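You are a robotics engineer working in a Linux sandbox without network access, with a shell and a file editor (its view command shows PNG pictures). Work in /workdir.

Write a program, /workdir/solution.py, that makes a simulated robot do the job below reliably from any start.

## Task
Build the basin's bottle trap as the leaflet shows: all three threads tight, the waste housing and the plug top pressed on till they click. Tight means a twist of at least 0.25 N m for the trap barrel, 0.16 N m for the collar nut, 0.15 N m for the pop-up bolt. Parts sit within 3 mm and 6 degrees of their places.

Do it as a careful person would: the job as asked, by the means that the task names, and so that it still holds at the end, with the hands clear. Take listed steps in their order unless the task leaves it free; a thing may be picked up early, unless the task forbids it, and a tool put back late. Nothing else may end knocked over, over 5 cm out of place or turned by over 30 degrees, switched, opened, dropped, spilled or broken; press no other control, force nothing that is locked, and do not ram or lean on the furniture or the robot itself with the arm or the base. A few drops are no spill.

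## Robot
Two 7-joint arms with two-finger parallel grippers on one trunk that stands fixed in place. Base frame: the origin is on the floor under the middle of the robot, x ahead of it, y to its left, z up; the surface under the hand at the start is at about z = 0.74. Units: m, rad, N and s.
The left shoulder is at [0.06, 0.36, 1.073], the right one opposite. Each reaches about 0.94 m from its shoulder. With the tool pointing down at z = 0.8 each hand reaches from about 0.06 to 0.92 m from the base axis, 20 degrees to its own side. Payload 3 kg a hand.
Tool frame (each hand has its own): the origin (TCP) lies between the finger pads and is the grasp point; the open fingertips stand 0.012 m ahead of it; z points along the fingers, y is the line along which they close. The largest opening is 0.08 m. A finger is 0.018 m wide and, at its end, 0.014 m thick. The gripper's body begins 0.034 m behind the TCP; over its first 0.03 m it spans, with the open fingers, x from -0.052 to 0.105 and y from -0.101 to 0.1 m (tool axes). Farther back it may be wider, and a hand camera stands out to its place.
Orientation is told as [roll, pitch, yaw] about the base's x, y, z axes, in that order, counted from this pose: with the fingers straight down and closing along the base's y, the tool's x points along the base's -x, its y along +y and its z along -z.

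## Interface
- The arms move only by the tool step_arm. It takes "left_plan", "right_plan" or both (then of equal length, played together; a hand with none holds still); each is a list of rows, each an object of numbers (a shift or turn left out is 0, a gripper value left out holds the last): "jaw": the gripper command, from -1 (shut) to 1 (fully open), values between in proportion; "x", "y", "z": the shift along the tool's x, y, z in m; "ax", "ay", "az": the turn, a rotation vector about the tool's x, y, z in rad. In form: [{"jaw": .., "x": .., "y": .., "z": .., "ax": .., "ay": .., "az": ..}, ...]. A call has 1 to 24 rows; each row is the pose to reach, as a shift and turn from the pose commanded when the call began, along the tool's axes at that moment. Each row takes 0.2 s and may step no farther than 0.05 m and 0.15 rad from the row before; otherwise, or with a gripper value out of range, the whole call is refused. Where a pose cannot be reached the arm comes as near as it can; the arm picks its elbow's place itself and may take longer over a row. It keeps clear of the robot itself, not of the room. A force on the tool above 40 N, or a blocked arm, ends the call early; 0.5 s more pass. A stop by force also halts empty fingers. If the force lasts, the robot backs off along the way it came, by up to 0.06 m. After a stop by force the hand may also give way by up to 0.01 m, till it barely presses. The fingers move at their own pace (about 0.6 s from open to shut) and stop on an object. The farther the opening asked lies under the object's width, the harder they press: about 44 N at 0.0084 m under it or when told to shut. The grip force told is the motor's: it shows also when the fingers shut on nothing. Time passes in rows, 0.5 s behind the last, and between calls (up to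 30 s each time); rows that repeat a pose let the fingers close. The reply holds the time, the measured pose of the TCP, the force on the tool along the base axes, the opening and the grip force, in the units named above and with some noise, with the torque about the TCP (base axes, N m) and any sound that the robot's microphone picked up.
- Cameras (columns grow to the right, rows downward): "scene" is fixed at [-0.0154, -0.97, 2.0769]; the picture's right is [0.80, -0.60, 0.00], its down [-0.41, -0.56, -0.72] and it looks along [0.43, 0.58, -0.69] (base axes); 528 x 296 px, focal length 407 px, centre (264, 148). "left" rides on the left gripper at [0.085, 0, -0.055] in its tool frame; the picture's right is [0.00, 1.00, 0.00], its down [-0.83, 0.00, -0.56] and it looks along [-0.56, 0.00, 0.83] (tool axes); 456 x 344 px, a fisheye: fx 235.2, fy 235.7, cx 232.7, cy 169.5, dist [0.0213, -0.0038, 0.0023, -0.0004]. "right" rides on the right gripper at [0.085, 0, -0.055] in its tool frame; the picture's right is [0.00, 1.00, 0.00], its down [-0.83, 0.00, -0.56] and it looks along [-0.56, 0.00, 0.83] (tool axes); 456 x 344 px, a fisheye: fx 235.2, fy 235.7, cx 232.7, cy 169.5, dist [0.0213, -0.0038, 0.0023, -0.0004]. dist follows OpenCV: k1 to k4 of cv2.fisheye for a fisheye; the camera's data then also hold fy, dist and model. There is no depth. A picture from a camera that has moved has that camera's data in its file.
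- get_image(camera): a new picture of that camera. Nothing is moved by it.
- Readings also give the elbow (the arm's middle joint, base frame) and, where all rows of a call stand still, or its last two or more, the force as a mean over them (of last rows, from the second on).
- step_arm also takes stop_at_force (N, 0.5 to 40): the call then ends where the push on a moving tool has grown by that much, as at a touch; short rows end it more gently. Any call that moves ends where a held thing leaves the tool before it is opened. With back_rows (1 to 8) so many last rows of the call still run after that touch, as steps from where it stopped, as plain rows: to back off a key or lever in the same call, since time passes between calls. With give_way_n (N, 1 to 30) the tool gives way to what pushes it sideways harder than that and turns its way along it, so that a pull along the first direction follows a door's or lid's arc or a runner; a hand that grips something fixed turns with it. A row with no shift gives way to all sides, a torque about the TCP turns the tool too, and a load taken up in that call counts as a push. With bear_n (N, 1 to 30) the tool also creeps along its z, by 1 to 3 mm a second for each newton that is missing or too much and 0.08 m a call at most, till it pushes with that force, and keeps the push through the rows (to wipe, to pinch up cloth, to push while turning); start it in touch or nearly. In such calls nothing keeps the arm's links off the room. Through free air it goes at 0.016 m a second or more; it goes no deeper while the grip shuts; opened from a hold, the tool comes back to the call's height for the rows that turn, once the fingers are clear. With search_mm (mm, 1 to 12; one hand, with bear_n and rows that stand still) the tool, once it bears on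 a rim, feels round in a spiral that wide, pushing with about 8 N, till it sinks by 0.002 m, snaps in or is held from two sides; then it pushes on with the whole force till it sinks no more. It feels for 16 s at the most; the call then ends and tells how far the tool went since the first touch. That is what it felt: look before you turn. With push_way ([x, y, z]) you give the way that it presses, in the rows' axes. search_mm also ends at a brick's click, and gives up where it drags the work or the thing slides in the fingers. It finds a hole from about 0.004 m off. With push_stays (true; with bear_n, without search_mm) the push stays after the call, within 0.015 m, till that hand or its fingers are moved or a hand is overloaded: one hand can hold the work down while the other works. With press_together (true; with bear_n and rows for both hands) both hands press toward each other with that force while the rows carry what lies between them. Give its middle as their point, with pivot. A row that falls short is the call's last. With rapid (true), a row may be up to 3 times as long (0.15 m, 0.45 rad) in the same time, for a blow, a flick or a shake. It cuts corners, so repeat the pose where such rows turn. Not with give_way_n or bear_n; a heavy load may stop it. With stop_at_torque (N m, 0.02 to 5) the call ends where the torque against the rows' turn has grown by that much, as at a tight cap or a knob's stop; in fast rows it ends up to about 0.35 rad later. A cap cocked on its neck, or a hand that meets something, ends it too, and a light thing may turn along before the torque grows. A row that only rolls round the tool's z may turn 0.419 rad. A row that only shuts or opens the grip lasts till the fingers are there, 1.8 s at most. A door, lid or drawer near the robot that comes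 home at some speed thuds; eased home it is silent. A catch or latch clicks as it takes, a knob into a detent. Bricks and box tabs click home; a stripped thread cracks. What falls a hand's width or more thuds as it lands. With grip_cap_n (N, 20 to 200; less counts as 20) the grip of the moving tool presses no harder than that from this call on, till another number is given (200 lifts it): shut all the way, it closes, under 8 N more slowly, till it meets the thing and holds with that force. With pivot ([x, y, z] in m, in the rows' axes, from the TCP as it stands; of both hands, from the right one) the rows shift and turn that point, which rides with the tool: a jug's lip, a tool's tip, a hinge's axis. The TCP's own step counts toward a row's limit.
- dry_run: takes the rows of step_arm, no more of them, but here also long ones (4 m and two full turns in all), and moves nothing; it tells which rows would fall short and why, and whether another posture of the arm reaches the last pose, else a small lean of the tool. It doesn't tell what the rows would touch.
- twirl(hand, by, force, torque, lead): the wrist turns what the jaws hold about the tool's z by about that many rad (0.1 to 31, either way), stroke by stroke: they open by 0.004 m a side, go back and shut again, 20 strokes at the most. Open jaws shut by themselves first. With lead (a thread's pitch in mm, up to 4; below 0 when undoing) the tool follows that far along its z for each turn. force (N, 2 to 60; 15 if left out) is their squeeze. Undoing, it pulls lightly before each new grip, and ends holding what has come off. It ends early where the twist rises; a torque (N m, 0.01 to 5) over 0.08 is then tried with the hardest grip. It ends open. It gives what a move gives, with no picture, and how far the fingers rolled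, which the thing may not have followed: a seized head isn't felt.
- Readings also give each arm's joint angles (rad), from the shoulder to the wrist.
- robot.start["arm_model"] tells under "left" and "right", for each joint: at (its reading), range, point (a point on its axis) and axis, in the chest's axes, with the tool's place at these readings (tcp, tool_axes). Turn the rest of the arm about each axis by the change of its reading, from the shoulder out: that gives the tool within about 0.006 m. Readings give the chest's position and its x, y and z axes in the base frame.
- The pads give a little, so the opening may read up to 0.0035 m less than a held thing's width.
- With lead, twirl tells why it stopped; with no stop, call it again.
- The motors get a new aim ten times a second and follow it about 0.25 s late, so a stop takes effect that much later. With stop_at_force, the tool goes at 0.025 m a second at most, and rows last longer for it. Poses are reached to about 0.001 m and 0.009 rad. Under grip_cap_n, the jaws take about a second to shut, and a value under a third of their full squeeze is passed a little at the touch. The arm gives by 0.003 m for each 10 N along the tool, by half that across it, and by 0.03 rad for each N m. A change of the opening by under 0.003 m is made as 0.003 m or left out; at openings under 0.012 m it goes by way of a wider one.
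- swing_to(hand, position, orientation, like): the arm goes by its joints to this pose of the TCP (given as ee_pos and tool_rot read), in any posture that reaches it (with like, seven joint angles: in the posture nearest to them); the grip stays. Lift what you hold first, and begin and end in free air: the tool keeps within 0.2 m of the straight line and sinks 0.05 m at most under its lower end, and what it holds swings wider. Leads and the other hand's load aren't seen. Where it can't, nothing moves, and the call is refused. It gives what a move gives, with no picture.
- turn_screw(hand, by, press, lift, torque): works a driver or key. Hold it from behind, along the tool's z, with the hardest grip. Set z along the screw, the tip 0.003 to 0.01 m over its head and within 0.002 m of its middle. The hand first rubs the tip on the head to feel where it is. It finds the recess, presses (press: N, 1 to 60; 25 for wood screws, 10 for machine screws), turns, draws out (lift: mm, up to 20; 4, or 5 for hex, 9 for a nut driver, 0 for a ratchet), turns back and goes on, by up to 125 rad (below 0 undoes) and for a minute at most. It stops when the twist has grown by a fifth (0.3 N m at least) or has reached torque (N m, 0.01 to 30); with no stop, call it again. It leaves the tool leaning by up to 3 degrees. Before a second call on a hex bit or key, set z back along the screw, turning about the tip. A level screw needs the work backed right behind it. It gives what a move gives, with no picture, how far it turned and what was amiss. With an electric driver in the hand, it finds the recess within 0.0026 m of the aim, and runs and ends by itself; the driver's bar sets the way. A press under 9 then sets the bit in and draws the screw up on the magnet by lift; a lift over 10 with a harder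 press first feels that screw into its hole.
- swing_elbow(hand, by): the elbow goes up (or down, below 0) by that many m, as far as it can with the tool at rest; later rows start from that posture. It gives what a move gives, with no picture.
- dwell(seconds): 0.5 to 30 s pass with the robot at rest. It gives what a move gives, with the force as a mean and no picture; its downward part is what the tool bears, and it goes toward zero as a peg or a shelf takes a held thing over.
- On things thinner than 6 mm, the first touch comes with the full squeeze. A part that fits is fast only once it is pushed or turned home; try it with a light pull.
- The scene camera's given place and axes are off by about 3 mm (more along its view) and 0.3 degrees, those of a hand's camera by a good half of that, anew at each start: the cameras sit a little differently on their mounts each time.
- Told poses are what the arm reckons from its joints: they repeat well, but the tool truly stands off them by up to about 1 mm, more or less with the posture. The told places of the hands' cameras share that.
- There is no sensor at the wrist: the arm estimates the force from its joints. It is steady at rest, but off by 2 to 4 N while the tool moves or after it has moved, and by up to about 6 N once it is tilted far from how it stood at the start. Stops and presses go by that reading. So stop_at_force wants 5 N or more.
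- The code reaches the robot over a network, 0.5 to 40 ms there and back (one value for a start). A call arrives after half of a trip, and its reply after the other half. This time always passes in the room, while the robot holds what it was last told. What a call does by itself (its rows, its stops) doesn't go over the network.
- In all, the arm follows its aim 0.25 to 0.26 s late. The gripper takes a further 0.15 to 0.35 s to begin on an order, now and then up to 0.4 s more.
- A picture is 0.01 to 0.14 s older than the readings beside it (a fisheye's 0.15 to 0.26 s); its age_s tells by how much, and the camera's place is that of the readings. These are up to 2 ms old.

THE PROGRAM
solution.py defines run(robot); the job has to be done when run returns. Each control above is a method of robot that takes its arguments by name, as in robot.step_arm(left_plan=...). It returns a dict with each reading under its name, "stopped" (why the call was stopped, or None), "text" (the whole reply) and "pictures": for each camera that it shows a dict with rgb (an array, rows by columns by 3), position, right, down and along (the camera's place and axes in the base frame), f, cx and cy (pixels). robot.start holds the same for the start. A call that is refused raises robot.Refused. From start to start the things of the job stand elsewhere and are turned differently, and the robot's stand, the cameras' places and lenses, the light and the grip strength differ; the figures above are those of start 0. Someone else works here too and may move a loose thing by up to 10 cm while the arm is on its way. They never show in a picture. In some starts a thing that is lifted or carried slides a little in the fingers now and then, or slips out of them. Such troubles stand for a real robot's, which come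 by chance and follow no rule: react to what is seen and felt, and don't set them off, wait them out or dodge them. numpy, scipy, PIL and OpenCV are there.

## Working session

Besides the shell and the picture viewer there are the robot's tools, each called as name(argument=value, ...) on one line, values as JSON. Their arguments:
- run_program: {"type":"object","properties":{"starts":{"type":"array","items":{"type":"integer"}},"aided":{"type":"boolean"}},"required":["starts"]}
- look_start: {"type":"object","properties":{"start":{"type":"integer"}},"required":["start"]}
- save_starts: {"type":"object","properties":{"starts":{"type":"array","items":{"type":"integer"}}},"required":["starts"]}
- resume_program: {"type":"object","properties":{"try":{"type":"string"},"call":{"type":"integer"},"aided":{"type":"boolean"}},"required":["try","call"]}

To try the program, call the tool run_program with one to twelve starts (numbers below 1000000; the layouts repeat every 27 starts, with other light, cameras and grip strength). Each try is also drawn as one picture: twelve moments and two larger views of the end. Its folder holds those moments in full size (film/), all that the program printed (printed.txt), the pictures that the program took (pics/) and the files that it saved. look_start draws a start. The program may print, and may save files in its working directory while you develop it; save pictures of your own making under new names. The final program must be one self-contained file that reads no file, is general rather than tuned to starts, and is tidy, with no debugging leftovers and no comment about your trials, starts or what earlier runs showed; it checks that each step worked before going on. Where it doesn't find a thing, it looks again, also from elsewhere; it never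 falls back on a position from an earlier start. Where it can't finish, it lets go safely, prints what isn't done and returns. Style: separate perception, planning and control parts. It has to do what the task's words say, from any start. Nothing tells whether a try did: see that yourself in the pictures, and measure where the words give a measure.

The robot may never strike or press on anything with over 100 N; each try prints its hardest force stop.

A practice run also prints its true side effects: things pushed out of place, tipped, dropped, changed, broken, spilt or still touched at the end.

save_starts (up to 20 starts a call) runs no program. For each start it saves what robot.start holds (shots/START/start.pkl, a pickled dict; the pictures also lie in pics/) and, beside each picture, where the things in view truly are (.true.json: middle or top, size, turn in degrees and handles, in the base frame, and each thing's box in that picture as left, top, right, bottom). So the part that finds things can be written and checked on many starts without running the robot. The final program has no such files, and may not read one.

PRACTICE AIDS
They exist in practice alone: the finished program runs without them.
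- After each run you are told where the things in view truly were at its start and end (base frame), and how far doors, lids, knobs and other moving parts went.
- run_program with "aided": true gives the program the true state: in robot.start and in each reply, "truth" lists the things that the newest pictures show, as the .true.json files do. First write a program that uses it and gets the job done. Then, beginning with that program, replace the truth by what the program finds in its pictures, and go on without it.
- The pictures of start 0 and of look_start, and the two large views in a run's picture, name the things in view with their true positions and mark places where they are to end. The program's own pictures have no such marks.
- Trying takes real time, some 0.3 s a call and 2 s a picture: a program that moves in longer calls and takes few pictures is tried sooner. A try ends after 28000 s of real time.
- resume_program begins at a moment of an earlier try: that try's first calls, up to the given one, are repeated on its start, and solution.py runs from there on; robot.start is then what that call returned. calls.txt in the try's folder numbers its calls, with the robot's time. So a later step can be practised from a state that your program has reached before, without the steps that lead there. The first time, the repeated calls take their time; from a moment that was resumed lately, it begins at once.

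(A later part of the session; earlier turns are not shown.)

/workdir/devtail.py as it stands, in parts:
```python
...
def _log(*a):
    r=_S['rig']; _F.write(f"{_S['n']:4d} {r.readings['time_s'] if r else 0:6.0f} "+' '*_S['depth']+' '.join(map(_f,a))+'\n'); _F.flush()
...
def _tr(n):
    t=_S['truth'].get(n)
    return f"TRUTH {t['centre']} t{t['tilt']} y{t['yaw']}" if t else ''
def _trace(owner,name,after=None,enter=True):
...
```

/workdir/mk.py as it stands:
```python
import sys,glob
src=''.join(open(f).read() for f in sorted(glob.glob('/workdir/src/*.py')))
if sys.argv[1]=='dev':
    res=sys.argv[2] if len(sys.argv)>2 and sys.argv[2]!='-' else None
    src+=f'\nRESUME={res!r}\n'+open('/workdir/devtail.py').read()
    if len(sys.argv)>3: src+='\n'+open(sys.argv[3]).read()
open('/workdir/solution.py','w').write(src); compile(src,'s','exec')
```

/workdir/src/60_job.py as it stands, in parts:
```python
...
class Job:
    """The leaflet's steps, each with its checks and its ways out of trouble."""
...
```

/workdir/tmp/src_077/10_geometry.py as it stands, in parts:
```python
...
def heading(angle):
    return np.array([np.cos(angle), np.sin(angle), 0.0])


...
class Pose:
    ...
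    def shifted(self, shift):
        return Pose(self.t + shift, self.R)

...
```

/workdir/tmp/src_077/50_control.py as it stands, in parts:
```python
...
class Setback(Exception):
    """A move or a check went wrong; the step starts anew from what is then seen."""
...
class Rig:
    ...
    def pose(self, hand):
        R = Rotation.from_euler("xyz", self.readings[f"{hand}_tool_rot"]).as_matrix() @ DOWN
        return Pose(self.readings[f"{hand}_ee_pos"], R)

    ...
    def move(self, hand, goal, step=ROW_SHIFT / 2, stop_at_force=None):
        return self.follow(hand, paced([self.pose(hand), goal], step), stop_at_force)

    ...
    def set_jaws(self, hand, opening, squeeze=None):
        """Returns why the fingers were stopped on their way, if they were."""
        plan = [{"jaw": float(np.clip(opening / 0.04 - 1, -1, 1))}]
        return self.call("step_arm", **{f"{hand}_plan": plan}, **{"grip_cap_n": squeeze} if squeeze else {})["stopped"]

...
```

View /workdir/tmp/a.png

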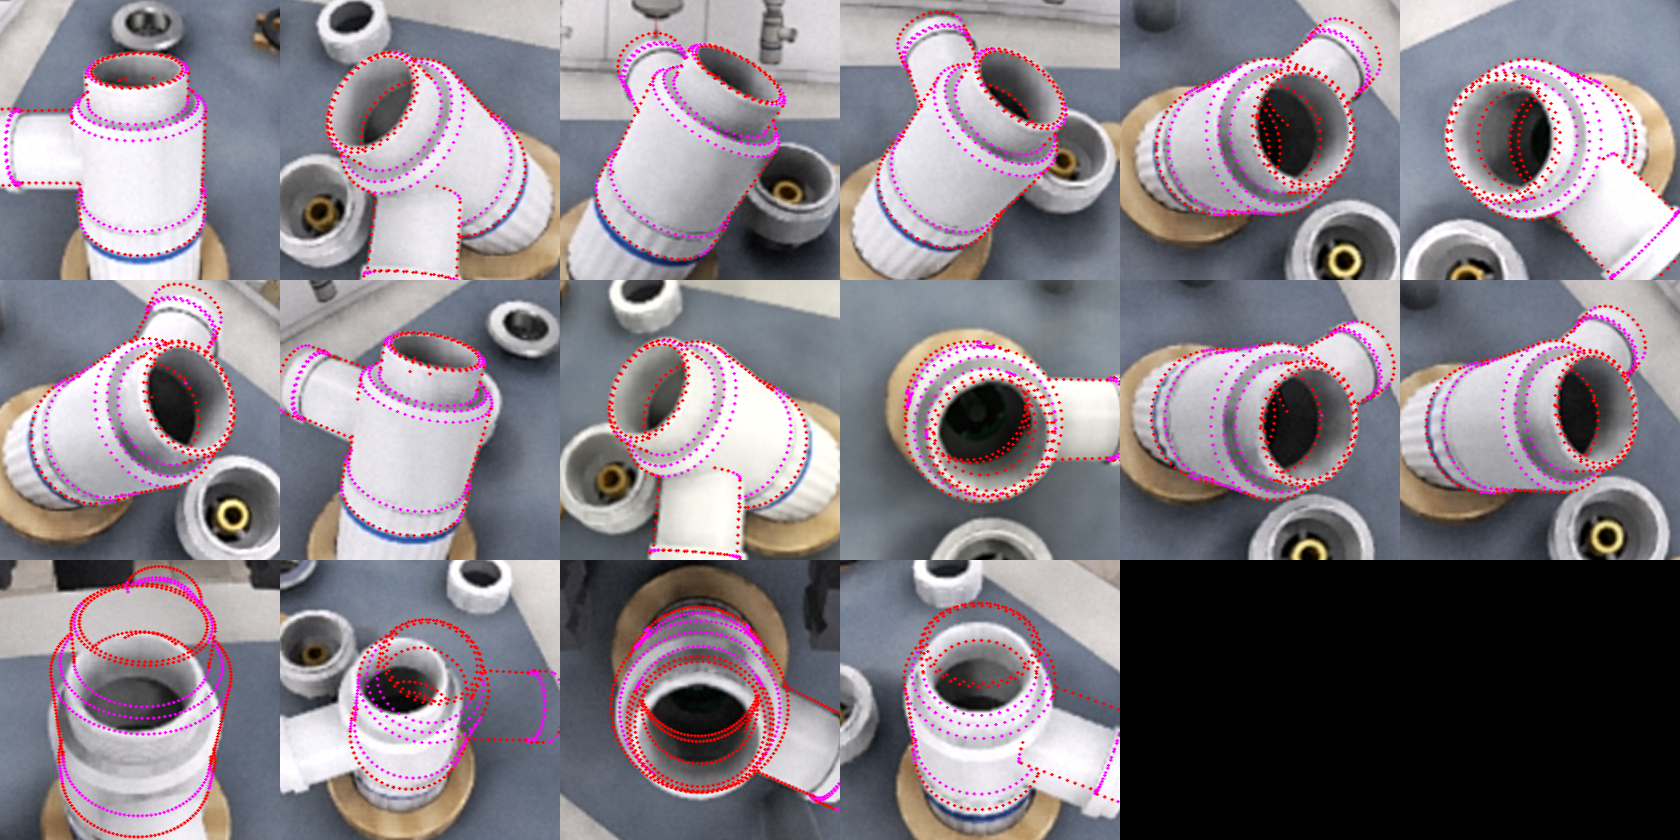

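```bash
cd /workdir && cat > tmp/x_drop.py <<'E'
for n in('fit_perched',): _trace(G,n,lambda a,r:_tr('barrel'),False)
_trace(Job,'take_off_rim'); _trace(Planner,'righting',None,False)
_lt=Job.lift_trap; _dropped=[]
def _lt2(self,name,hand,lift):
    _lt(self,name,hand,lift)
    if lift and not _dropped:
        _dropped.append(1); rig=self.rig
        rs=np.random.default_rng(int(abs(self.world.things['tube'].t[0])*1e7))
        off=rs.uniform(0.003,0.008)*heading(rs.uniform(0,6.28)); _log('INJECT',off)
        rig.move(hand,rig.pose(hand).shifted(off+(0.03-lift)*Z),0.01)
        rig.set_jaws(hand,0.08); rig.move(hand,rig.pose(hand).shifted(0.03*Z),0.01)
        raise Setback('injected drop')
Job.lift_trap=_lt2
_inst=Job.install
def _i2(self,name):
    if name=='tube': raise KeyError('end')
    _inst(self,name)
Job.install=_i2
_rec=Job.recover; _rc=[0]
def _r2(self):
    _rc[0]+=bool(_dropped)
    if _rc[0]>4: raise KeyError('end')
    _rec(self)
Job.recover=_r2
E
python mk.py dev - tmp/x_drop.py
```

```text
(no output)
```

run_program(starts=[547,552,553,554,555,556,557,558], aided=true)

```text
start 547: the program ran to its end; ended at 572 s after 339 calls; force stops 0; side effects: none; picture: runs/078_start547/film.png
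truly, at the start (base frame, m): hair sieve middle [0.637, 0.0, 0.777], turned -66.0 degrees; base seal middle [0.672, 0.155, 0.759], turned -90.0 degrees; dip tube middle [0.774, 0.129, 0.797], turned -51.0 degrees; tube washer middle [0.743, 0.36, 0.751], turned 114.0 degrees; waste gasket middle [0.672, -0.205, 0.76], turned -90.0 degrees; strainer flange middle [0.789, -0.172, 0.757], turned 176.0 degrees; trap barrel middle [0.62, 0.369, 0.77], turned 153.0 degrees; collar nut middle [0.639, -0.113, 0.758], turned 26.0 degrees; waste housing middle [0.775, -0.067, 0.769], turned 81.0 degrees; pop-up bolt middle [0.706, -0.317, 0.759], turned 85.0 degrees; plug top middle [0.81, -0.326, 0.758], turned -170.0 degrees; trap base middle [0.74, 0.02, 0.776], turned -90.0 degrees; grey draining board middle [0.74, 0.02, 0.755], turned -90.0 degrees
truly, at the end (base frame, m): base seal middle [0.74, 0.02, 0.792], turned -163.0 degrees; dip tube middle [0.774, 0.129, 0.797], turned -51.0 degrees; tube washer middle [0.743, 0.36, 0.751], turned 114.0 degrees; waste gasket middle [0.672, -0.205, 0.76], turned -90.0 degrees; strainer flange middle [0.789, -0.172, 0.757], turned 176.0 degrees; trap barrel middle [0.757, 0.021, 0.831], turned 4.0 degrees; collar nut middle [0.639, -0.113, 0.758], turned 26.0 degrees; waste housing middle [0.775, -0.067, 0.769], turned 81.0 degrees; pop-up bolt middle [0.705, -0.311, 0.759], turned 96.0 degrees; plug top middle [0.81, -0.326, 0.758], turned -170.0 degrees; trap base middle [0.739, 0.02, 0.776], turned 167.0 degrees; grey draining board middle [0.74, 0.02, 0.755], turned -90.0 degrees; bottle trap leaflet middle [1.018, -0.089, 0.873], turned -95.0 degrees; green draining board middle [0.94, 0.084, 0.602], turned 180.0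 degrees
[230] While fitting the barrel: injected drop
[330] The barrel is tight with a twist of 0.45 N m
Traceback (most recent call last):
  File "solution.py", line 3033, in run
    else: job.build()
          ~~~~~~~~~^^
  File "solution.py", line 2455, in build
    self.attempt(partial(self.build_up_to, name), f"fitting the {name}")
    ~~~~~~~~~~~~^^^^^^^^^^^^^^^^^^^^^^^^^^^^^^^^^^^^^^^^^^^^^^^^^^^^^^^^
  File "solution.py", line 2471, in attempt
    return action()
  File "solution.py", line 2461, in build_up_to
    self.install(name)
    ~~~~~~~~~~~~^^^^^^
  File "solution.py", line 3054, in _i2
    if name=='tube': raise KeyError('end')
                     ^^^^^^^^^^^^^^^^^^^^^
KeyError: 'end'

start 552: the program ran to its end; ended at 735 s after 474 calls; force stops 0; side effects: none; picture: runs/078_start552/film.png
truly, at the start (base frame, m): hair sieve middle [0.778, 0.161, 0.777], turned -32.0 degrees; base seal middle [0.672, 0.205, 0.759], turned -90.0 degrees; dip tube middle [0.742, 0.351, 0.797], turned -166.0 degrees; tube washer middle [0.689, 0.423, 0.751], turned 83.0 degrees; waste gasket middle [0.672, -0.155, 0.76], turned -90.0 degrees; strainer flange middle [0.802, -0.155, 0.757], turned -90.0 degrees; trap barrel middle [0.865, 0.325, 0.772], turned -97.0 degrees; collar nut middle [0.605, -0.084, 0.757], turned 98.0 degrees; waste housing middle [0.75, -0.044, 0.769], turned -75.0 degrees; pop-up bolt middle [0.66, 0.006, 0.759], turned -17.0 degrees; plug top middle [0.714, -0.29, 0.758], turned 114.0 degrees; trap base middle [0.74, 0.07, 0.776], turned -90.0 degrees; grey draining board middle [0.74, 0.07, 0.755], turned -90.0 degrees
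truly, at the end (base frame, m): base seal middle [0.739, 0.069, 0.792], turned -93.0 degrees; dip tube middle [0.742, 0.351, 0.797], turned -167.0 degrees; tube washer middle [0.689, 0.423, 0.751], turned 83.0 degrees; waste gasket middle [0.672, -0.155, 0.76], turned -90.0 degrees; strainer flange middle [0.802, -0.155, 0.757], turned -90.0 degrees; trap barrel middle [0.754, 0.06, 0.831], turned -35.0 degrees; collar nut middle [0.605, -0.084, 0.757], turned 98.0 degrees; waste housing middle [0.75, -0.044, 0.769], turned -75.0 degrees; pop-up bolt middle [0.738, -0.215, 0.759], turned 173.0 degrees; plug top middle [0.714, -0.29, 0.758], turned 114.0 degrees; trap base middle [0.74, 0.07, 0.776], turned -93.0 degrees; grey draining board middle [0.74, 0.07, 0.755], turned -90.0 degrees; bottle trap leaflet middle [0.992, -0.036, 0.873], turned -88.0 degrees; green draining board middle [0.94, 0.134, 0.602], turned 180.0 degrees
[97] While fitting the sieve: stopped in row 6 (left hand): the held thing left the tool; the commanded pose is now the measured one
[321] While fitting the barrel: injected drop
[466] The barrel is tight with a twist of 0.40 N m
Traceback (most recent call last):
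  File "solution.py", line 3033, in run
    else: job.build()
          ~~~~~~~~~^^
  File "solution.py", line 2455, in build
    self.attempt(partial(self.build_up_to, name), f"fitting the {name}")
    ~~~~~~~~~~~~^^^^^^^^^^^^^^^^^^^^^^^^^^^^^^^^^^^^^^^^^^^^^^^^^^^^^^^^
  File "solution.py", line 2471, in attempt
    return action()
  File "solution.py", line 2461, in build_up_to
    self.install(name)
    ~~~~~~~~~~~~^^^^^^
  File "solution.py", line 3054, in _i2
    if name=='tube': raise KeyError('end')
                     ^^^^^^^^^^^^^^^^^^^^^
KeyError: 'end'

start 553: the program ran to its end; ended at 721 s after 384 calls; force stops 0; side effects: bt base tipped; picture: runs/078_start553/film.png
truly, at the start (base frame, m): hair sieve middle [0.769, 0.139, 0.777], turned 150.0 degrees; base seal middle [0.672, 0.105, 0.759], turned -90.0 degrees; dip tube middle [0.761, 0.253, 0.797], turned 14.0 degrees; tube washer middle [0.815, -0.049, 0.751], turned 123.0 degrees; waste gasket middle [0.672, -0.255, 0.76], turned -90.0 degrees; strainer flange middle [0.821, -0.273, 0.757], turned -4.0 degrees; trap barrel middle [0.618, 0.03, 0.77], turned 167.0 degrees; collar nut middle [0.633, -0.121, 0.758], turned -132.0 degrees; waste housing middle [0.728, -0.142, 0.769], turned 138.0 degrees; pop-up bolt middle [0.734, -0.28, 0.759], turned 123.0 degrees; plug top middle [0.812, -0.379, 0.758], turned 116.0 degrees; trap base middle [0.74, -0.03, 0.776], turned -90.0 degrees; grey draining board middle [0.74, -0.03, 0.755], turned -90.0 degrees
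truly, at the end (base frame, m): base seal middle [0.763, -0.025, 0.798], turned 166.0 degrees; dip tube middle [0.761, 0.253, 0.797], turned 14.0 degrees; tube washer middle [0.739, -0.347, 0.751], turned 122.0 degrees; waste gasket middle [0.672, -0.255, 0.76], turned -90.0 degrees; strainer flange middle [0.821, -0.273, 0.757], turned -4.0 degrees; trap barrel middle [0.802, -0.01, 0.797], turned 19.0 degrees; collar nut middle [0.633, -0.121, 0.758], turned -132.0 degrees; waste housing middle [0.728, -0.142, 0.769], turned 138.0 degrees; pop-up bolt middle [0.73, -0.276, 0.759], turned 134.0 degrees; plug top middle [0.812, -0.379, 0.758], turned 116.0 degrees; trap base middle [0.749, -0.03, 0.79], turned 167.0 degrees; grey draining board middle [0.74, -0.03, 0.755], turned -90.0 degrees; bottle trap leaflet middle [0.999, -0.098, 0.873], turned -87.0 degrees
[243] While fitting the barrel: injected drop
[282] While fitting the barrel: the right hand has shut to 0.0000 m, not to 0.0400 m
[315] While fitting the barrel: the right hand has shut to 0.0000 m, not to 0.0400 m
[349] While fitting the barrel: the right hand has shut to 0.0000 m, not to 0.0400 m
[384] While fitting the barrel: the right hand has shut to 0.0000 m, not to 0.0400 m
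Traceback (most recent call last):
  File "solution.py", line 3033, in run
    else: job.build()
          ~~~~~~~~~^^
  File "solution.py", line 2455, in build
    self.attempt(partial(self.build_up_to, name), f"fitting the {name}")
    ~~~~~~~~~~~~^^^^^^^^^^^^^^^^^^^^^^^^^^^^^^^^^^^^^^^^^^^^^^^^^^^^^^^^
  File "solution.py", line 2470, in attempt
    self.recover()
    ~~~~~~~~~~~~^^
  File "solution.py", line 3060, in _r2
    if _rc[0]>4: raise KeyError('end')
                 ^^^^^^^^^^^^^^^^^^^^^
KeyError: 'end'

start 554: the program ran to its end; ended at 861 s after 486 calls; force stops 0; side effects: bt base tipped; picture: runs/078_start554/film.png
truly, at the start (base frame, m): hair sieve middle [0.76, 0.199, 0.777], turned -81.0 degrees; base seal middle [0.672, 0.205, 0.759], turned -90.0 degrees; dip tube middle [0.646, 0.29, 0.797], turned -7.0 degrees; tube washer middle [0.782, 0.447, 0.749], turned -14.0 degrees; waste gasket middle [0.672, -0.155, 0.76], turned -90.0 degrees; strainer flange middle [0.802, -0.155, 0.757], turned -90.0 degrees; trap barrel middle [0.617, 0.385, 0.77], turned 173.0 degrees; collar nut middle [0.647, 0.044, 0.758], turned -94.0 degrees; waste housing middle [0.634, -0.236, 0.77], turned -51.0 degrees; pop-up bolt middle [0.742, -0.008, 0.759], turned -124.0 degrees; plug top middle [0.796, -0.282, 0.758], turned 149.0 degrees; trap base middle [0.74, 0.07, 0.776], turned -90.0 degrees; grey draining board middle [0.74, 0.07, 0.755], turned -90.0 degrees
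truly, at the end (base frame, m): base seal middle [0.752, 0.016, 0.795], turned -173.0 degrees; dip tube middle [0.646, 0.29, 0.797], turned -7.0 degrees; tube washer middle [0.782, 0.447, 0.749], turned -14.0 degrees; waste gasket middle [0.672, -0.155, 0.76], turned -90.0 degrees; strainer flange middle [0.802, -0.155, 0.757], turned -90.0 degrees; trap barrel middle [0.759, -0.021, 0.775], turned -10.0 degrees; collar nut middle [0.647, 0.044, 0.758], turned -94.0 degrees; waste housing middle [0.634, -0.236, 0.769], turned -51.0 degrees; pop-up bolt middle [0.739, -0.215, 0.759], turned -123.0 degrees; plug top middle [0.796, -0.282, 0.758], turned 149.0 degrees; trap base middle [0.758, 0.03, 0.802], turned -174.0 degrees; grey draining board middle [0.74, 0.07, 0.755], turned -90.0 degrees; bottle trap leaflet middle [1.007, -0.035, 0.873], turned -87.0 degrees; green draining board middle [0.94, 0.134, 0.602], turned 180.0 degrees
[72] While moving the bolt aside: stopped in row 6 (right hand): the held thing left the tool; the commanded pose is now the measured one
[132] While fitting the sieve: stopped in row 10 (left hand): the held thing left the tool; the commanded pose is now the measured one
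[319] While fitting the barrel: stopped in row 6 (left hand): the held thing left the tool; the commanded pose is now the measured one
[352] While fitting the barrel: injected drop
[386] While fitting the barrel: the left hand has shut to 0.0000 m, not to 0.0400 m
[419] While fitting the barrel: the left hand has shut to 0.0000 m, not to 0.0400 m
[452] While fitting the barrel: the left hand has shut to 0.0000 m, not to 0.0400 m
[486] While fitting the barrel: the left hand has shut to 0.0000 m, not to 0.0400 m
Traceback (most recent call last):
  File "solution.py", line 3033, in run
    else: job.build()
          ~~~~~~~~~^^
  File "solution.py", line 2455, in build
    self.attempt(partial(self.build_up_to, name), f"fitting the {name}")
    ~~~~~~~~~~~~^^^^^^^^^^^^^^^^^^^^^^^^^^^^^^^^^^^^^^^^^^^^^^^^^^^^^^^^
  File "solution.py", line 2470, in attempt
    self.recover()
    ~~~~~~~~~~~~^^
  File "solution.py", line 3060, in _r2
    if _rc[0]>4: raise KeyError('end')
                 ^^^^^^^^^^^^^^^^^^^^^
KeyError: 'end'

start 555: the program ran to its end; ended at 744 s after 403 calls; force stops 0; side effects: bt base tipped; picture: runs/078_start555/film.png
truly, at the start (base frame, m): hair sieve middle [0.691, 0.213, 0.777], turned -33.0 degrees; base seal middle [0.722, 0.105, 0.759], turned -90.0 degrees; dip tube middle [0.838, 0.041, 0.797], turned -164.0 degrees; tube washer middle [0.881, 0.222, 0.751], turned -136.0 degrees; waste gasket middle [0.722, -0.255, 0.76], turned -90.0 degrees; strainer flange middle [0.692, 0.004, 0.757], turned -118.0 degrees; trap barrel middle [0.778, 0.259, 0.772], turned 80.0 degrees; collar nut middle [0.775, -0.343, 0.758], turned 89.0 degrees; waste housing middle [0.819, -0.135, 0.769], turned 123.0 degrees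; pop-up bolt middle [0.685, -0.091, 0.759], turned 30.0 degrees; plug top middle [0.858, -0.388, 0.758], turned 122.0 degrees; trap base middle [0.79, -0.03, 0.776], turned -90.0 degrees; grey draining board middle [0.79, -0.03, 0.755], turned -90.0 degrees
truly, at the end (base frame, m): hair sieve middle [0.91, 0.04, 0.776], turned 179.0 degrees; base seal middle [0.911, 0.025, 0.777], turned 179.0 degrees; dip tube middle [0.76, 0.165, 0.797], turned -164.0 degrees; tube washer middle [0.881, 0.222, 0.751], turned -136.0 degrees; waste gasket middle [0.722, -0.255, 0.76], turned -90.0 degrees; strainer flange middle [0.692, 0.004, 0.757], turned -118.0 degrees; trap barrel middle [0.927, 0.063, 0.771], turned -1.0 degrees; collar nut middle [0.775, -0.343, 0.758], turned 89.0 degrees; waste housing middle [0.819, -0.135, 0.769], turned 123.0 degrees; pop-up bolt middle [0.685, -0.085, 0.759], turned 92.0 degrees; plug top middle [0.858, -0.388, 0.758], turned 122.0 degrees; grey draining board middle [0.79, -0.03, 0.755], turned -90.0 degrees; trap base middle [0.91, 0.007, 0.777], turned 179.0 degrees; bottle trap leaflet middle [1.067, -0.135, 0.873], turned -92.0 degrees
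[264] While fitting the barrel: injected drop
[300] While fitting the barrel: the right hand has shut to 0.0000 m, not to 0.0400 m
[335] While fitting the barrel: the right hand has shut to 0.0000 m, not to 0.0400 m
[369] While fitting the barrel: the right hand has shut to 0.0000 m, not to 0.0400 m
[403] While fitting the barrel: the right hand has shut to 0.0000 m, not to 0.0400 m
Traceback (most recent call last):
  File "solution.py", line 3033, in run
    else: job.build()
          ~~~~~~~~~^^
  File "solution.py", line 2455, in build
    self.attempt(partial(self.build_up_to, name), f"fitting the {name}")
    ~~~~~~~~~~~~^^^^^^^^^^^^^^^^^^^^^^^^^^^^^^^^^^^^^^^^^^^^^^^^^^^^^^^^
  File "solution.py", line 2470, in attempt
    self.recover()
    ~~~~~~~~~~~~^^
  File "solution.py", line 3060, in _r2
    if _rc[0]>4: raise KeyError('end')
                 ^^^^^^^^^^^^^^^^^^^^^
KeyError: 'end'

start 556: the program ran to its end; ended at 789 s after 403 calls; force stops 0; side effects: bt base tipped; picture: runs/078_start556/film.png
truly, at the start (base frame, m): hair sieve middle [0.746, 0.216, 0.777], turned -50.0 degrees; base seal middle [0.672, 0.105, 0.759], turned -90.0 degrees; dip tube middle [0.73, 0.039, 0.797], turned 155.0 degrees; tube washer middle [0.614, 0.132, 0.751], turned -80.0 degrees; waste gasket middle [0.672, -0.255, 0.76], turned -90.0 degrees; strainer flange middle [0.797, -0.122, 0.757], turned 73.0 degrees; trap barrel middle [0.736, 0.345, 0.769], turned -146.0 degrees; collar nut middle [0.672, -0.165, 0.758], turned -90.0 degrees; waste housing middle [0.66, -0.053, 0.769], turned 84.0 degrees; pop-up bolt middle [0.768, -0.191, 0.759], turned -120.0 degrees; plug top middle [0.767, -0.304, 0.758], turned -14.0 degrees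; trap base middle [0.74, -0.03, 0.776], turned -90.0 degrees; grey draining board middle [0.74, -0.03, 0.755], turned -90.0 degrees
truly, at the end (base frame, m): base seal middle [0.764, -0.071, 0.798], turned -145.0 degrees; dip tube middle [0.665, 0.254, 0.797], turned 155.0 degrees; tube washer middle [0.614, 0.132, 0.751], turned -80.0 degrees; waste gasket middle [0.672, -0.255, 0.76], turned -90.0 degrees; strainer flange middle [0.797, -0.122, 0.757], turned 73.0 degrees; trap barrel middle [0.797, -0.094, 0.785], turned 36.0 degrees; collar nut middle [0.672, -0.165, 0.758], turned -90.0 degrees; waste housing middle [0.66, -0.053, 0.769], turned 84.0 degrees; pop-up bolt middle [0.768, -0.191, 0.759], turned -120.0 degrees; plug top middle [0.767, -0.304, 0.758], turned -14.0 degrees; trap base middle [0.755, -0.057, 0.799], turned -142.0 degrees; grey draining board middle [0.74, -0.03, 0.755], turned -90.0 degrees; bottle trap leaflet middle [1.015, -0.118, 0.873], turned -96.0 degrees
[254] While fitting the barrel: injected drop
[295] While fitting the barrel: the right hand has shut to 0.0000 m, not to 0.0400 m
[333] While fitting the barrel: the barrel does not sit right on the trap
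[368] While fitting the barrel: the barrel does not sit right on the trap
[403] While fitting the barrel: the barrel does not sit right on the trap
Traceback (most recent call last):
  File "solution.py", line 3033, in run
    else: job.build()
          ~~~~~~~~~^^
  File "solution.py", line 2455, in build
    self.attempt(partial(self.build_up_to, name), f"fitting the {name}")
    ~~~~~~~~~~~~^^^^^^^^^^^^^^^^^^^^^^^^^^^^^^^^^^^^^^^^^^^^^^^^^^^^^^^^
  File "solution.py", line 2470, in attempt
    self.recover()
    ~~~~~~~~~~~~^^
  File "solution.py", line 3060, in _r2
    if _rc[0]>4: raise KeyError('end')
                 ^^^^^^^^^^^^^^^^^^^^^
KeyError: 'end'

start 557: the program ran to its end; ended at 851 s after 703 calls; force stops 0; side effects: none; picture: runs/078_start557/film.png
truly, at the start (base frame, m): hair sieve middle [0.846, 0.233, 0.777], turned 14.0 degrees; base seal middle [0.722, 0.105, 0.759], turned -90.0 degrees; dip tube middle [0.686, 0.308, 0.797], turned 119.0 degrees; tube washer middle [0.916, 0.206, 0.751], turned 164.0 degrees; waste gasket middle [0.722, -0.255, 0.76], turned -90.0 degrees; strainer flange middle [0.834, -0.268, 0.757], turned -84.0 degrees; trap barrel middle [0.764, 0.261, 0.772], turned 101.0 degrees; collar nut middle [0.685, 0.024, 0.758], turned -33.0 degrees; waste housing middle [0.871, -0.03, 0.769], turned 29.0 degrees; pop-up bolt middle [0.777, -0.41, 0.756], turned -122.0 degrees; plug top middle [0.698, -0.411, 0.755], turned 42.0 degrees
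truly, at the end (base frame, m): hair sieve middle [0.79, -0.03, 0.781], turned -49.0 degrees; base seal middle [0.772, 0.018, 0.768], turned -138.0 degrees; dip tube middle [0.686, 0.308, 0.797], turned 119.0 degrees; tube washer middle [0.916, 0.206, 0.751], turned 164.0 degrees; waste gasket middle [0.722, -0.255, 0.76], turned -90.0 degrees; strainer flange middle [0.834, -0.268, 0.757], turned -84.0 degrees; trap barrel middle [0.764, 0.261, 0.773], turned 101.0 degrees; collar nut middle [0.685, 0.024, 0.758], turned -33.0 degrees; waste housing middle [0.699, 0.177, 0.769], turned 25.0 degrees; pop-up bolt middle [0.778, -0.41, 0.756], turned -116.0 degrees; plug top middle [0.698, -0.411, 0.755], turned 42.0 degrees
[121] While fitting the seal: stopped in row 11 (right hand): the held thing left the tool; the commanded pose is now the measured one
[150] While fitting the seal: the left hand has shut to 0.0000 m, not to 0.0036 m
[204] While fitting the seal: the seal is not to be seen
[259] While fitting the seal: the seal is not to be seen
[314] While fitting the seal: the seal is not to be seen
[369] While fitting the seal: the seal is not to be seen
[424] While fitting the seal: the seal is not to be seen
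[479] While fitting the seal: the seal is not to be seen
[534] While fitting the seal: the seal is not to be seen
[589] While fitting the seal: the seal is not to be seen
[644] While fitting the seal: the seal is not to be seen
[699] While fitting the seal: the seal is not to be seen
[699] Stopping: gave up fitting the seal
[703] Not done: seal, barrel, tube, washer, nut, housing, gasket, flange, bolt, plug

start 558: the program ran to its end; ended at 728 s after 395 calls; force stops 0; side effects: bt base tipped; bt barrel is still touched; picture: runs/078_start558/film.png
truly, at the start (base frame, m): hair sieve middle [0.632, 0.028, 0.777], turned -145.0 degrees; base seal middle [0.672, 0.105, 0.759], turned -90.0 degrees; dip tube middle [0.827, 0.15, 0.797], turned 58.0 degrees; tube washer middle [0.74, 0.157, 0.751], turned -114.0 degrees; waste gasket middle [0.672, -0.255, 0.76], turned -90.0 degrees; strainer flange middle [0.63, -0.082, 0.757], turned -64.0 degrees; trap barrel middle [0.671, 0.295, 0.772], turned 149.0 degrees; collar nut middle [0.803, 0.061, 0.758], turned 60.0 degrees; waste housing middle [0.805, -0.12, 0.769], turned 146.0 degrees; pop-up bolt middle [0.735, -0.186, 0.759], turned 65.0 degrees; plug top middle [0.778, -0.356, 0.758], turned -100.0 degrees; trap base middle [0.74, -0.03, 0.776], turned -90.0 degrees; grey draining board middle [0.74, -0.03, 0.755], turned -90.0 degrees
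truly, at the end (base frame, m): base seal middle [0.721, -0.037, 0.797], turned 163.0 degrees; dip tube middle [0.827, 0.15, 0.797], turned 58.0 degrees; tube washer middle [0.74, 0.157, 0.751], turned -114.0 degrees; waste gasket middle [0.672, -0.255, 0.76], turned -90.0 degrees; strainer flange middle [0.63, -0.082, 0.757], turned -64.0 degrees; trap barrel middle [0.699, -0.043, 0.832], turned 32.0 degrees; collar nut middle [0.803, 0.061, 0.758], turned 60.0 degrees; waste housing middle [0.805, -0.12, 0.769], turned 146.0 degrees; pop-up bolt middle [0.731, -0.182, 0.759], turned 135.0 degrees; plug top middle [0.778, -0.356, 0.758], turned -100.0 degrees; trap base middle [0.734, -0.032, 0.788], turned 151.0 degrees; grey draining board middle [0.74, -0.03, 0.755], turned -90.0 degrees; bottle trap leaflet middle [0.994, -0.116, 0.873], turned -91.0 degrees
[62] While fitting the sieve: the right hand has shut to 0.0000 m, not to 0.0080 m
[256] While fitting the barrel: injected drop
[292] While fitting the barrel: the left hand has shut to 0.0325 m, not to 0.0400 m
[325] While fitting the barrel: the left hand has shut to 0.0313 m, not to 0.0400 m
[361] While fitting the barrel: the right hand has shut to 0.0000 m, not to 0.0400 m
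[395] While fitting the barrel: the right hand has shut to 0.0316 m, not to 0.0400 m
Traceback (most recent call last):
  File "solution.py", line 3033, in run
    else: job.build()
          ~~~~~~~~~^^
  File "solution.py", line 2455, in build
    self.attempt(partial(self.build_up_to, name), f"fitting the {name}")
    ~~~~~~~~~~~~^^^^^^^^^^^^^^^^^^^^^^^^^^^^^^^^^^^^^^^^^^^^^^^^^^^^^^^^
  File "solution.py", line 2470, in attempt
    self.recover()
    ~~~~~~~~~~~~^^
  File "solution.py", line 3060, in _r2
    if _rc[0]>4: raise KeyError('end')
                 ^^^^^^^^^^^^^^^^^^^^^
KeyError: 'end'
```

```bash
cd /workdir && for s in 547 552 553 554 555 556 558; do echo "== $s"; grep -E "INJECT|fit_perched|take_off|righting|fit_lean|PRINT" runs/078_start$s/log.txt | cut -c1-190 | tail -14 | head -9; done; echo; sed -n '/===== seal/,$p' runs/078_start557/log.txt | head -70 | cut -c1-220
```

```text
== 547
 223    370  INJECT [0.0014, 0.0045, 0.0]
 230    381 PRINT While fitting the barrel: injected drop
 256    428   fit_perched (v46 v47 v48) . -> (0.6496 <737.7 0.6 802.7 t38.1 x-101>) TRUTH [0.751, -0.02, 0.833] t38 y3.0 cpu12
 256    428   take_off_rim <737.7 0.6 802.7 t38.1 x-101>
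 256    428    righting . . -> (right G<0.0 0.0 72.5 t180.0 x45>w0.04)  
 330    557  PRINT The barrel is tight with a twist of 0.45 N m
== 552
  97    156 PRINT While fitting the sieve: stopped in row 6 (left hand): the held thing left the tool; the commanded pose is now the measured one
 314    486  INJECT [-0.0026, 0.0035, 0.0]
 321    497 PRINT While fitting the barrel: injected drop
 347    547   fit_perched (v65 v66 v67) . -> (0.5674 <743.9 64.3 801.1 t10.3 x-58>) TRUTH [0.754, 0.044, 0.834] t10 y-60.0 cpu11
 347    547   take_off_rim <743.9 64.3 801.1 t10.3 x-58>
 347    547    righting . . -> (left G<0.0 0.0 72.5 t180.0 x75>w0.04)  
 466    722  PRINT The barrel is tight with a twist of 0.40 N m
== 553
 236    394  INJECT [-0.0073, -0.003, 0.0]
 243    405 PRINT While fitting the barrel: injected drop
 271    458   fit_perched (v50 v51 v52) . -> (0.1385 <730.7 -37.3 806.1 t22.7 x-138>) TRUTH [0.802, -0.01, 0.797] t65 y19.0 cpu11
 271    458   fit_lean (v50 v51 v52) . -> [0.045, -0.03, 0.0]  cpu7
 282    491 PRINT While fitting the barrel: the right hand has shut to 0.0000 m, not to 0.0400 m
 307    538   fit_perched (v58 v59 v60) . -> (0.1744 <733.0 -20.4 799.1 t28.7 x160>) TRUTH [0.802, -0.01, 0.797] t65 y19.0 cpu11
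 307    538   fit_lean (v58 v59 v60) . -> [0.0, -0.075, 0.0]  cpu7
 315    567 PRINT While fitting the barrel: the right hand has shut to 0.0000 m, not to 0.0400 m
 340    614   fit_perched (v66 v67 v68) . -> (0.169 <734.8 -19.8 800.9 t26.4 x135>) TRUTH [0.802, -0.01, 0.797] t65 y19.0 cpu11
== 554
 345    549  INJECT [0.0025, 0.0051, 0.0]
 352    560 PRINT While fitting the barrel: injected drop
 379    614   fit_perched (v70 v71 v72) . -> (0.1672 <731.4 75.3 798.1 t23.8 x-122>) TRUTH [0.759, -0.021, 0.775] t114 y-10.0 cpu11
 379    614   fit_lean (v70 v71 v72) . -> [-0.15, 0.15, 0.0]  cpu7
 386    642 PRINT While fitting the barrel: the left hand has shut to 0.0000 m, not to 0.0400 m
 410    683   fit_perched (v78 v79 v80) . -> (0.1733 <730.1 75.8 803.0 t26.4 x-121>) TRUTH [0.759, -0.021, 0.775] t114 y-10.0 cpu11
 410    683   fit_lean (v78 v79 v80) . -> [-0.15, 0.15, 0.0]  cpu7
 419    714 PRINT While fitting the barrel: the left hand has shut to 0.0000 m, not to 0.0400 m
 444    760   fit_perched (v86 v87 v88) . -> (0.199 <732.3 55.2 803.7 t17.0 x-26>) TRUTH [0.759, -0.021, 0.775] t114 y-10.0 cpu12
== 555
 257    444  INJECT [0.0034, -0.0062, 0.0]
 264    456 PRINT While fitting the barrel: injected drop
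 291    503   fit_perched (v50 v51 v52) . -> (0.1763 <795.7 -28.0 802.5 t12.1 x-103>) TRUTH [0.927, 0.063, 0.771] t90 y-1.0 cpu12
 291    503   fit_lean (v50 v51 v52) . -> [-0.075, 0.15, 0.0]  cpu7
 300    533 PRINT While fitting the barrel: the right hand has shut to 0.0000 m, not to 0.0400 m
 325    574   fit_perched (v58 v59 v60) . -> (0.168 <796.1 -28.4 803.4 t12.2 x-103>) TRUTH [0.927, 0.063, 0.771] t90 y-1.0 cpu11
 325    574   fit_lean (v58 v59 v60) . -> [-0.09, 0.135, 0.0]  cpu6
 335    604 PRINT While fitting the barrel: the right hand has shut to 0.0000 m, not to 0.0400 m
 360    645   fit_perched (v66 v67 v68) . -> (0.1588 <796.2 -28.0 808.0 t12.6 x-103>) TRUTH [0.927, 0.063, 0.771] t90 y-1.0 cpu11
== 556
 247    412  INJECT [-0.0042, 0.0039, 0.0]
 254    423 PRINT While fitting the barrel: injected drop
 281    476   fit_perched (v50 v51 v52) . -> (0.2298 <749.9 -36.9 798.9 t24.3 x-62>) TRUTH [0.797, -0.094, 0.785] t95 y36.0 cpu11
 281    476   fit_lean (v50 v51 v52) . -> [-0.03, 0.105, 0.0]  cpu7
 295    517 PRINT While fitting the barrel: the right hand has shut to 0.0000 m, not to 0.0400 m
 320    563   fit_perched (v58 v59 v60) . -> (0.1597 <733.5 -20.5 801.8 t25.2 x104>) TRUTH [0.797, -0.094, 0.785] t95 y36.0 cpu11
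 320    563   fit_lean (v58 v59 v60) . -> [-0.015, 0.0, 0.0]  cpu7
 333    605 PRINT While fitting the barrel: the barrel does not sit right on the trap
 355    656   fit_perched (v69 v70 v71) . -> (0.1709 <733.8 -20.8 801.8 t27.1 x93>) TRUTH [0.797, -0.094, 0.785] t95 y36.0 cpu11
== 558
 249    406  INJECT [0.0066, 0.0015, 0.0]
 256    417 PRINT While fitting the barrel: injected drop
 283    469   fit_perched (v52 v53 v54) . -> (0.2114 <750.0 -34.8 800.6 t26.7 x108>) TRUTH [0.705, -0.042, 0.836] t48 y27.0 cpu11
 283    469   fit_lean (v52 v53 v54) . -> [0.0, -0.135, 0.0]  cpu8
 292    504 PRINT While fitting the barrel: the left hand has shut to 0.0325 m, not to 0.0400 m
 316    548   fit_perched (v60 v61 v62) . -> (0.2024 <738.2 -17.9 804.4 t25.9 x-130>) TRUTH [0.702, -0.044, 0.834] t52 y37.0 cpu11
 316    548   fit_lean (v60 v61 v62) . -> [-0.015, -0.15, 0.0]  cpu8
 325    577 PRINT While fitting the barrel: the left hand has shut to 0.0313 m, not to 0.0400 m
 349    619   fit_perched (v68 v69 v70) . -> (0.2292 <736.7 -17.7 807.7 t26.5 x-125>) TRUTH [0.703, -0.047, 0.834] t53 y43.0 cpu12

 103    167 ===== seal real691 cpu295
 103    167 inspect seal
 103    167 to_trap . seal -> Carry(0.4 right G<-23.6 -13.6 14.0 t180.0 x-60>w0.0036)  
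 103    167 travel right <699.1 91.0 870.7 t180.0 x-60> 0.014 (seal)
 103    167  _leave left
 109    179 refit seal <722.6 104.6 756.7 t0.0 x-0> (v25) . -> (0.6259 <721.5 106.6 756.7 t0.0 x-0>) mid[0.7215, 0.1066, 0.7591] TRUTH [0.722, 0.105, 0.759] t0 y-90.0 
 109    179 travel right <699.1 91.0 820.7 t180.0 x-60> 0.014 (seal)
 112    181 refit seal <721.5 106.6 756.7 t0.0 x-0> (v25 v26) . -> (0.6604 <721.2 106.8 756.6 t0.0 x0>) mid[0.7212, 0.1068, 0.759] TRUTH [0.722, 0.105, 0.759] t0 y-90.0 
 112    181 take right seal G<-23.6 -13.6 14.0 t180.0 x-60>w0.0036
 115    187  feel right <697.6 93.2 770.6 t180.0 x-60> -> <696.9 93.5 770.5 t179.8 x-60> at<696.9 93.5 770.5 t179.8 x-60> F[1.6, 0.9, -0.2] 
 117    190  grip right 0.0036 20 -> None w0.004 f19.4 
 119    191 fit_held seal <-0.0 -27.2 14.0 t180.0 x-60> (v27) -> (0.6719 <-0.4 -26.4 14.0 t179.7 x-60>) d[-0.0004, 0.0008, -0.0] a0.005 mid[0.7195, 0.1067, 0.7886] TRUTH [0.72, 0.106, 0.789] t0 y-87.0 
 119    191 hold_as right <-0.4 -26.4 14.0 t179.7 x-60>
 119    191 put_on right seal [24]
 119    191  travel right <765.2 -23.3 846.0 t179.7 x-106>
 121    194   STOPPED stopped in row 11 (right hand): the held thing left the tool; the commanded pose is now the measured one
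 121    194 PRINT While fitting the seal: stopped in row 11 (right hand): the held thing left the tool; the commanded pose is now the measured one
 121    194 recover
 121    194  let_go right 0.014 0.04
 123    197  relocate seal <775.2 4.0 872.5 t0.2 x-35>
 123    197   find seal <775.2 4.0 872.5 t0.2 x-35>
 123    197    look_at [0.7752, 0.004, 0.778] 0.25
 123    197     travel right <761.0 -49.0 930.2 t180.0 x-105> 0.08
 127    200     travel right <722.2 18.2 930.2 t180.0 x165> 0.08
 130    204    search seal (v28 v29) . [0.6452, -0.126] [0.9052, 0.134] -> (0.5888 <768.6 18.2 759.5 t31.7 x4>) mid[0.7679, 0.0193, 0.7615] TRUTH [0.766, 0.017, 0.766] t34 y-138.0 
 130    204 ===== seal real737 cpu298
 130    204 inspect seal
 130    204  look_at [0.7679, 0.0193, 0.764] 0.16
 130    204   travel right <740.6 26.6 836.5 t162.0 x165> 0.08
 133    206   travel right <747.9 -0.6 836.5 t162.0 x-135> 0.08
 136    210  refit seal <768.6 18.2 762.0 t31.7 x-60> (v30 v31) . -> (0.716 <766.7 18.0 763.5 t35.1 x-60>) mid[0.7662, 0.0193, 0.7655] TRUTH [0.766, 0.017, 0.766] t34 y-138.0 
 136    210 to_trap . seal -> Carry(2.9 left G<-12.9 23.9 15.4 t165.0 x-150>w0.0036)  
 136    210 travel left <779.2 84.5 860.6 t156.8 x143> 0.014 (seal)
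 136    210  _leave right
 138    217   swing right <520.0 -450.0 1000.0 t180.0 x180> [0.0194, -0.1438, -0.2105, 2.4288, -0.0397, 0.8537, -0.1632]
 143    224 refit seal <766.7 18.0 763.5 t35.1 x-68> (v32) . -> (0.7735 <767.2 14.9 763.0 t33.7 x-68>) mid[0.7667, 0.0162, 0.765] TRUTH [0.766, 0.017, 0.766] t34 y-138.0 
 143    224 travel left <780.3 64.8 814.7 t156.8 x143> 0.014 (seal)
 146    226 refit seal <767.2 14.9 763.0 t33.7 x-68> (v32 v33) . -> (0.7845 <767.3 15.3 763.1 t34.0 x-68>) mid[0.7668, 0.0165, 0.7651] TRUTH [0.766, 0.017, 0.766] t34 y-138.0 
 146    226 take left seal G<-12.9 23.9 15.4 t165.0 x-150>w0.0036
 149    231  feel left <781.9 42.3 768.9 t158.0 x143> -> <781.6 42.3 769.2 t157.7 x143> at<781.6 42.3 769.2 t157.7 x143> F[0.1, 0.5, 0.7] 
 150    233 PRINT While fitting the seal: the left hand has shut to 0.0000 m, not to 0.0036 m
 150    233 recover
 150    233  let_go left 0 0.04
 152    235  relocate seal <767.3 15.3 763.1 t34.0 x-68>
 152    235   find seal <767.3 15.3 763.1 t34.0 x-68>
 152    235    look_at [0.7668, 0.0165, 0.778] 0.25
 152    235     travel left <728.0 55.3 930.2 t180.0 x135> 0.08
 156    238     travel left <728.0 -22.3 930.2 t180.0 x-135> 0.08
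 159    242    search seal (v34 v35) . [0.6368, -0.1135] [0.8968, 0.1465] -> (0 None)  
 159    242    travel right <704.0 -60.0 941.0 t161.9 x180> 0.08
 159    242     _leave left
 161    247      swing left <520.0 450.0 1000.0 t180.0 x180> [-0.0484, -0.1428, -0.1445, 2.4297, -0.0271, 0.8534, -0.173]
 165    252    travel right <754.0 -220.0 941.0 t161.9 x180> 0.08
 168    254    travel right <704.0 -380.0 941.0 t161.9 x180> 0.08
 171    256    travel left <704.0 420.0 941.0 t161.9 x180> 0.08
 171    256     _leave right
 176    261    travel left <754.0 260.0 941.0 t161.9 x180> 0.08
 179    264    travel left <704.0 100.0 941.0 t161.9 x180> 0.08
 182    266    search seal (v36 v37 v38 v39 v40 v41) . [0.5628, -0.5006] [1.0178, 0.4394] -> (0 None)  
 182    266    travel right <644.0 -60.0 981.0 t161.9 x180> 0.08
 182    266     _leave left
 187    274    travel right <694.0 -220.0 981.0 t161.9 x180> 0.08
 190    276    travel right <644.0 -380.0 981.0 t161.9 x180> 0.08
 193    278    travel left <644.0 420.0 981.0 t161.9 x180> 0.08
 193    278     _leave right
 198    282    travel left <694.0 260.0 981.0 t161.9 x180> 0.08
 201    285    travel left <644.0 100.0 981.0 t161.9 x180> 0.08
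 204    287    search seal (v42 v43 v44 v45 v46 v47) . [0.5628, -0.5006] [1.0178, 0.4394] -> (0 None)  
 204    287 PRINT While fitting the seal: the seal is not to be seen
 204    287 recover
```

```bash
cd /workdir && sed -n '/^def resting_poses/,$p' src/30_perception.py
```

```text
def resting_poses(name, tilt):
    """The thing's poses on a floor at height 0 with its middle over the origin, for a tilt in degrees."""
    shape, level = SHAPES[name], tilt in (0, 180)
    rolls = (0,) if shape.round or level else (np.pi / 2 - OUTLET_DIP, OUTLET_DIP - np.pi / 2)
    for yaw in np.linspace(0, 2 * np.pi, 1 if shape.round and level else 24, endpoint=False):
        for roll in rolls:
            R = turn(yaw * Z) @ turn(np.radians(tilt) * Y) @ turn(roll * Z)
            middle = R @ shape.middle
            yield Pose([-middle[0], -middle[1], -(shape.skin @ R[2]).min()], R)


def nearest_rest(name, pose):
    """The axes nearest to the pose's with which a part stands or lies on a level floor."""
    up = pose.R[2]
    ups = [rest.R[2] for tilt in RESTS[name] if tilt % 90 < 5 for rest in resting_poses(name, tilt)]
    if SHAPES[name].round:
        ups = [np.hypot(u[0], u[1]) * heading(azimuth(up)) + u[2] * Z for u in ups]
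    best = max(ups, key=lambda u: u @ up)
    return pose.R @ turn(unit(np.cross(best, up)) * between(best, up))


def dropped(name, pose, world):
    """The pose in which a part comes to rest when it is let go in this one just over its floor."""
    R = nearest_rest(name, pose)
    rest = Pose(pose(SHAPES[name].middle) - R @ SHAPES[name].middle, R)
    return rest.shifted(world.depth_in_floor(name, rest) * Z)


def is_possible(name, pose, world):
    """Whether a thing could rest so: on the floor, and not within another."""
    skin = pose(SHAPES[name].skin)
    above, near = skin[:, 2] - world.floor(skin, -0.004), skin[:, 2] - world.floor(skin, 0.004)
    if above.min() < -0.006 or near.min() > 0.012:
        return False
    return all((SHAPES[other].distance(place.local(skin)) < -0.001).mean() < 0.03
               for other, place in world.others(name))


def patches(name, rest, views, world, low, high):
    """Splits the bounds into patches: a centre, its views and the shifts from it at which the colour fits.

    Patches with much of the thing's colour on the board come first.
    """
    counts = np.ceil((high - low) / 0.11).astype(int)
    size, found = (high - low) / counts, []
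    step = 0.003 if SHAPES[name].round and abs(rest.axis[2]) > 0.99 else 0.005
    grid = lattice([step * X, step * Y], (size / 2 / step + 1).astype(int))
    for index in np.ndindex(*counts):
        centre = np.r_[low + (np.array(index) + 0.5) * size, BOARD_Z]
        near = best_views(views, centre, 3)
        if near:
            shifts = grid + (world.floor(centre + grid) - BOARD_Z)[:, None] * Z
            share = colour_share(name, rest.shifted(centre), near, shifts) * (world.credit(centre + shifts) > 0)
            for other, _ in world.others(name):
                share *= np.linalg.norm((centre + shifts - world.middle(other))[:, :2], axis=1) > 0.022
            if share.max() > 0.22:
                hope = (share ** 4 * np.where(shifts[:, 2] < -0.004, 0.02, 1)).sum()
                found.append((hope, centre, near, shifts[share > 0.22]))
    return [patch[1:] for patch in sorted(found, key=lambda patch: -patch[0])]


def guesses_in(name, rests, patch):
    """The likeliest poses in a patch, with their scores."""
    centre, near, shifts = patch
    found = []
    for rest in rests:
        pose = rest.shifted(centre)
        score = edge_score(name, pose, near, shifts, spacing=5.0)[0]
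        score = score * colour_factor(colour_share(name, pose, near, shifts))
        for _ in range(2):
            best = score.argmax()
            found.append((score[best], pose.shifted(shifts[best])))
            score = score * (np.linalg.norm(shifts - shifts[best], axis=1) > 0.015)
    return sorted(found, key=lambda guess: -guess[0])[:4]


def search(name, views, world, low, high, tilts=None, refuted=lambda pose: False):
    """Looks for a thing that rests with its middle within the bounds. Returns the best score and pose."""
    best, others = (0.0, None), world.others(name)
    for tilt in tilts or RESTS[name]:
        rests = list(resting_poses(name, tilt))
        todo, guesses = patches(name, rests[0], views, world, low, high), []
        while todo:
            count = len(todo) if len(rests) == 1 else 1 if best[0] == 0 and len(todo) > 12 else 3
            guesses += [guess for patch in todo[:count] for guess in guesses_in(name, rests, patch)]
            todo, guesses = todo[count:], sorted(guesses, key=lambda guess: -guess[0])
            for _ in range(6 if len(rests) == 1 or not todo else 2):
                if not guesses or guesses[0][0] < max(0.07, 0.25 * best[0]):
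                    break
                guess = guesses.pop(0)[1]
                near = best_views(views, guess(SHAPES[name].middle), 4)
                score, pose = settle(name, sharpen(name, guess, near[:3], others, 0.003, 0.16), near, others)
                if name == "barrel" and score > DOUBTFUL:
                    score, pose = either_way(name, pose, near, world)
                in_view = max((view.shows(pose(SHAPES[name].skin)).mean() for view in near), default=0)
                score *= min(1.5 * in_view, 1) * float(world.credit(pose(SHAPES[name].middle)))
                if score > best[0] and is_possible(name, pose, world) and not refuted(pose):
                    best = (score, pose)
            if best[0] > SURE:
                return best
    return best


def find_board(views, low, high):
    """The board's pose, from the holder in its middle and its outline; None if it isn't seen."""
    for name in ("holder with base", "holder"):
        score, holder = search(name, views, World(), low, high, (0,))
        if score > 0.27:
            break
    else:
        return None
    guesses = [Pose([*holder.t[:2], BOARD_Z], turn(yaw * Z)) for yaw in np.arange(-0.6, 0.6, 0.008)]
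    board = max(guesses, key=lambda guess: edge_score("board", guess, views)[0, 0])
    board = fit({"board": board}, views, {"board": [0.002, 0.002, 1e-6, 1e-6, 1e-6, 0.02]})[0]["board"]
    return Pose([*holder.t[:2], BOARD_Z], board.R)


def calibrate(views, world):
    """Corrects the cameras' mounts, and the world's things with them, from views of them from many sides."""
    spreads = {name: FLAT if name in ("holder", "base") else FREE for name in world.things}
    things = {name: pose for name, pose in world.things.items() if name not in ("peg", "socket")}
    things = fit(things, views, spreads, reaches=(6, 5, 4, 3, 2, 1.5), calibrate=True)[0]
    world.things.update(things)
    world.set_board(Pose(things["holder"].t, world.board.R).at_height(BOARD_Z))
```

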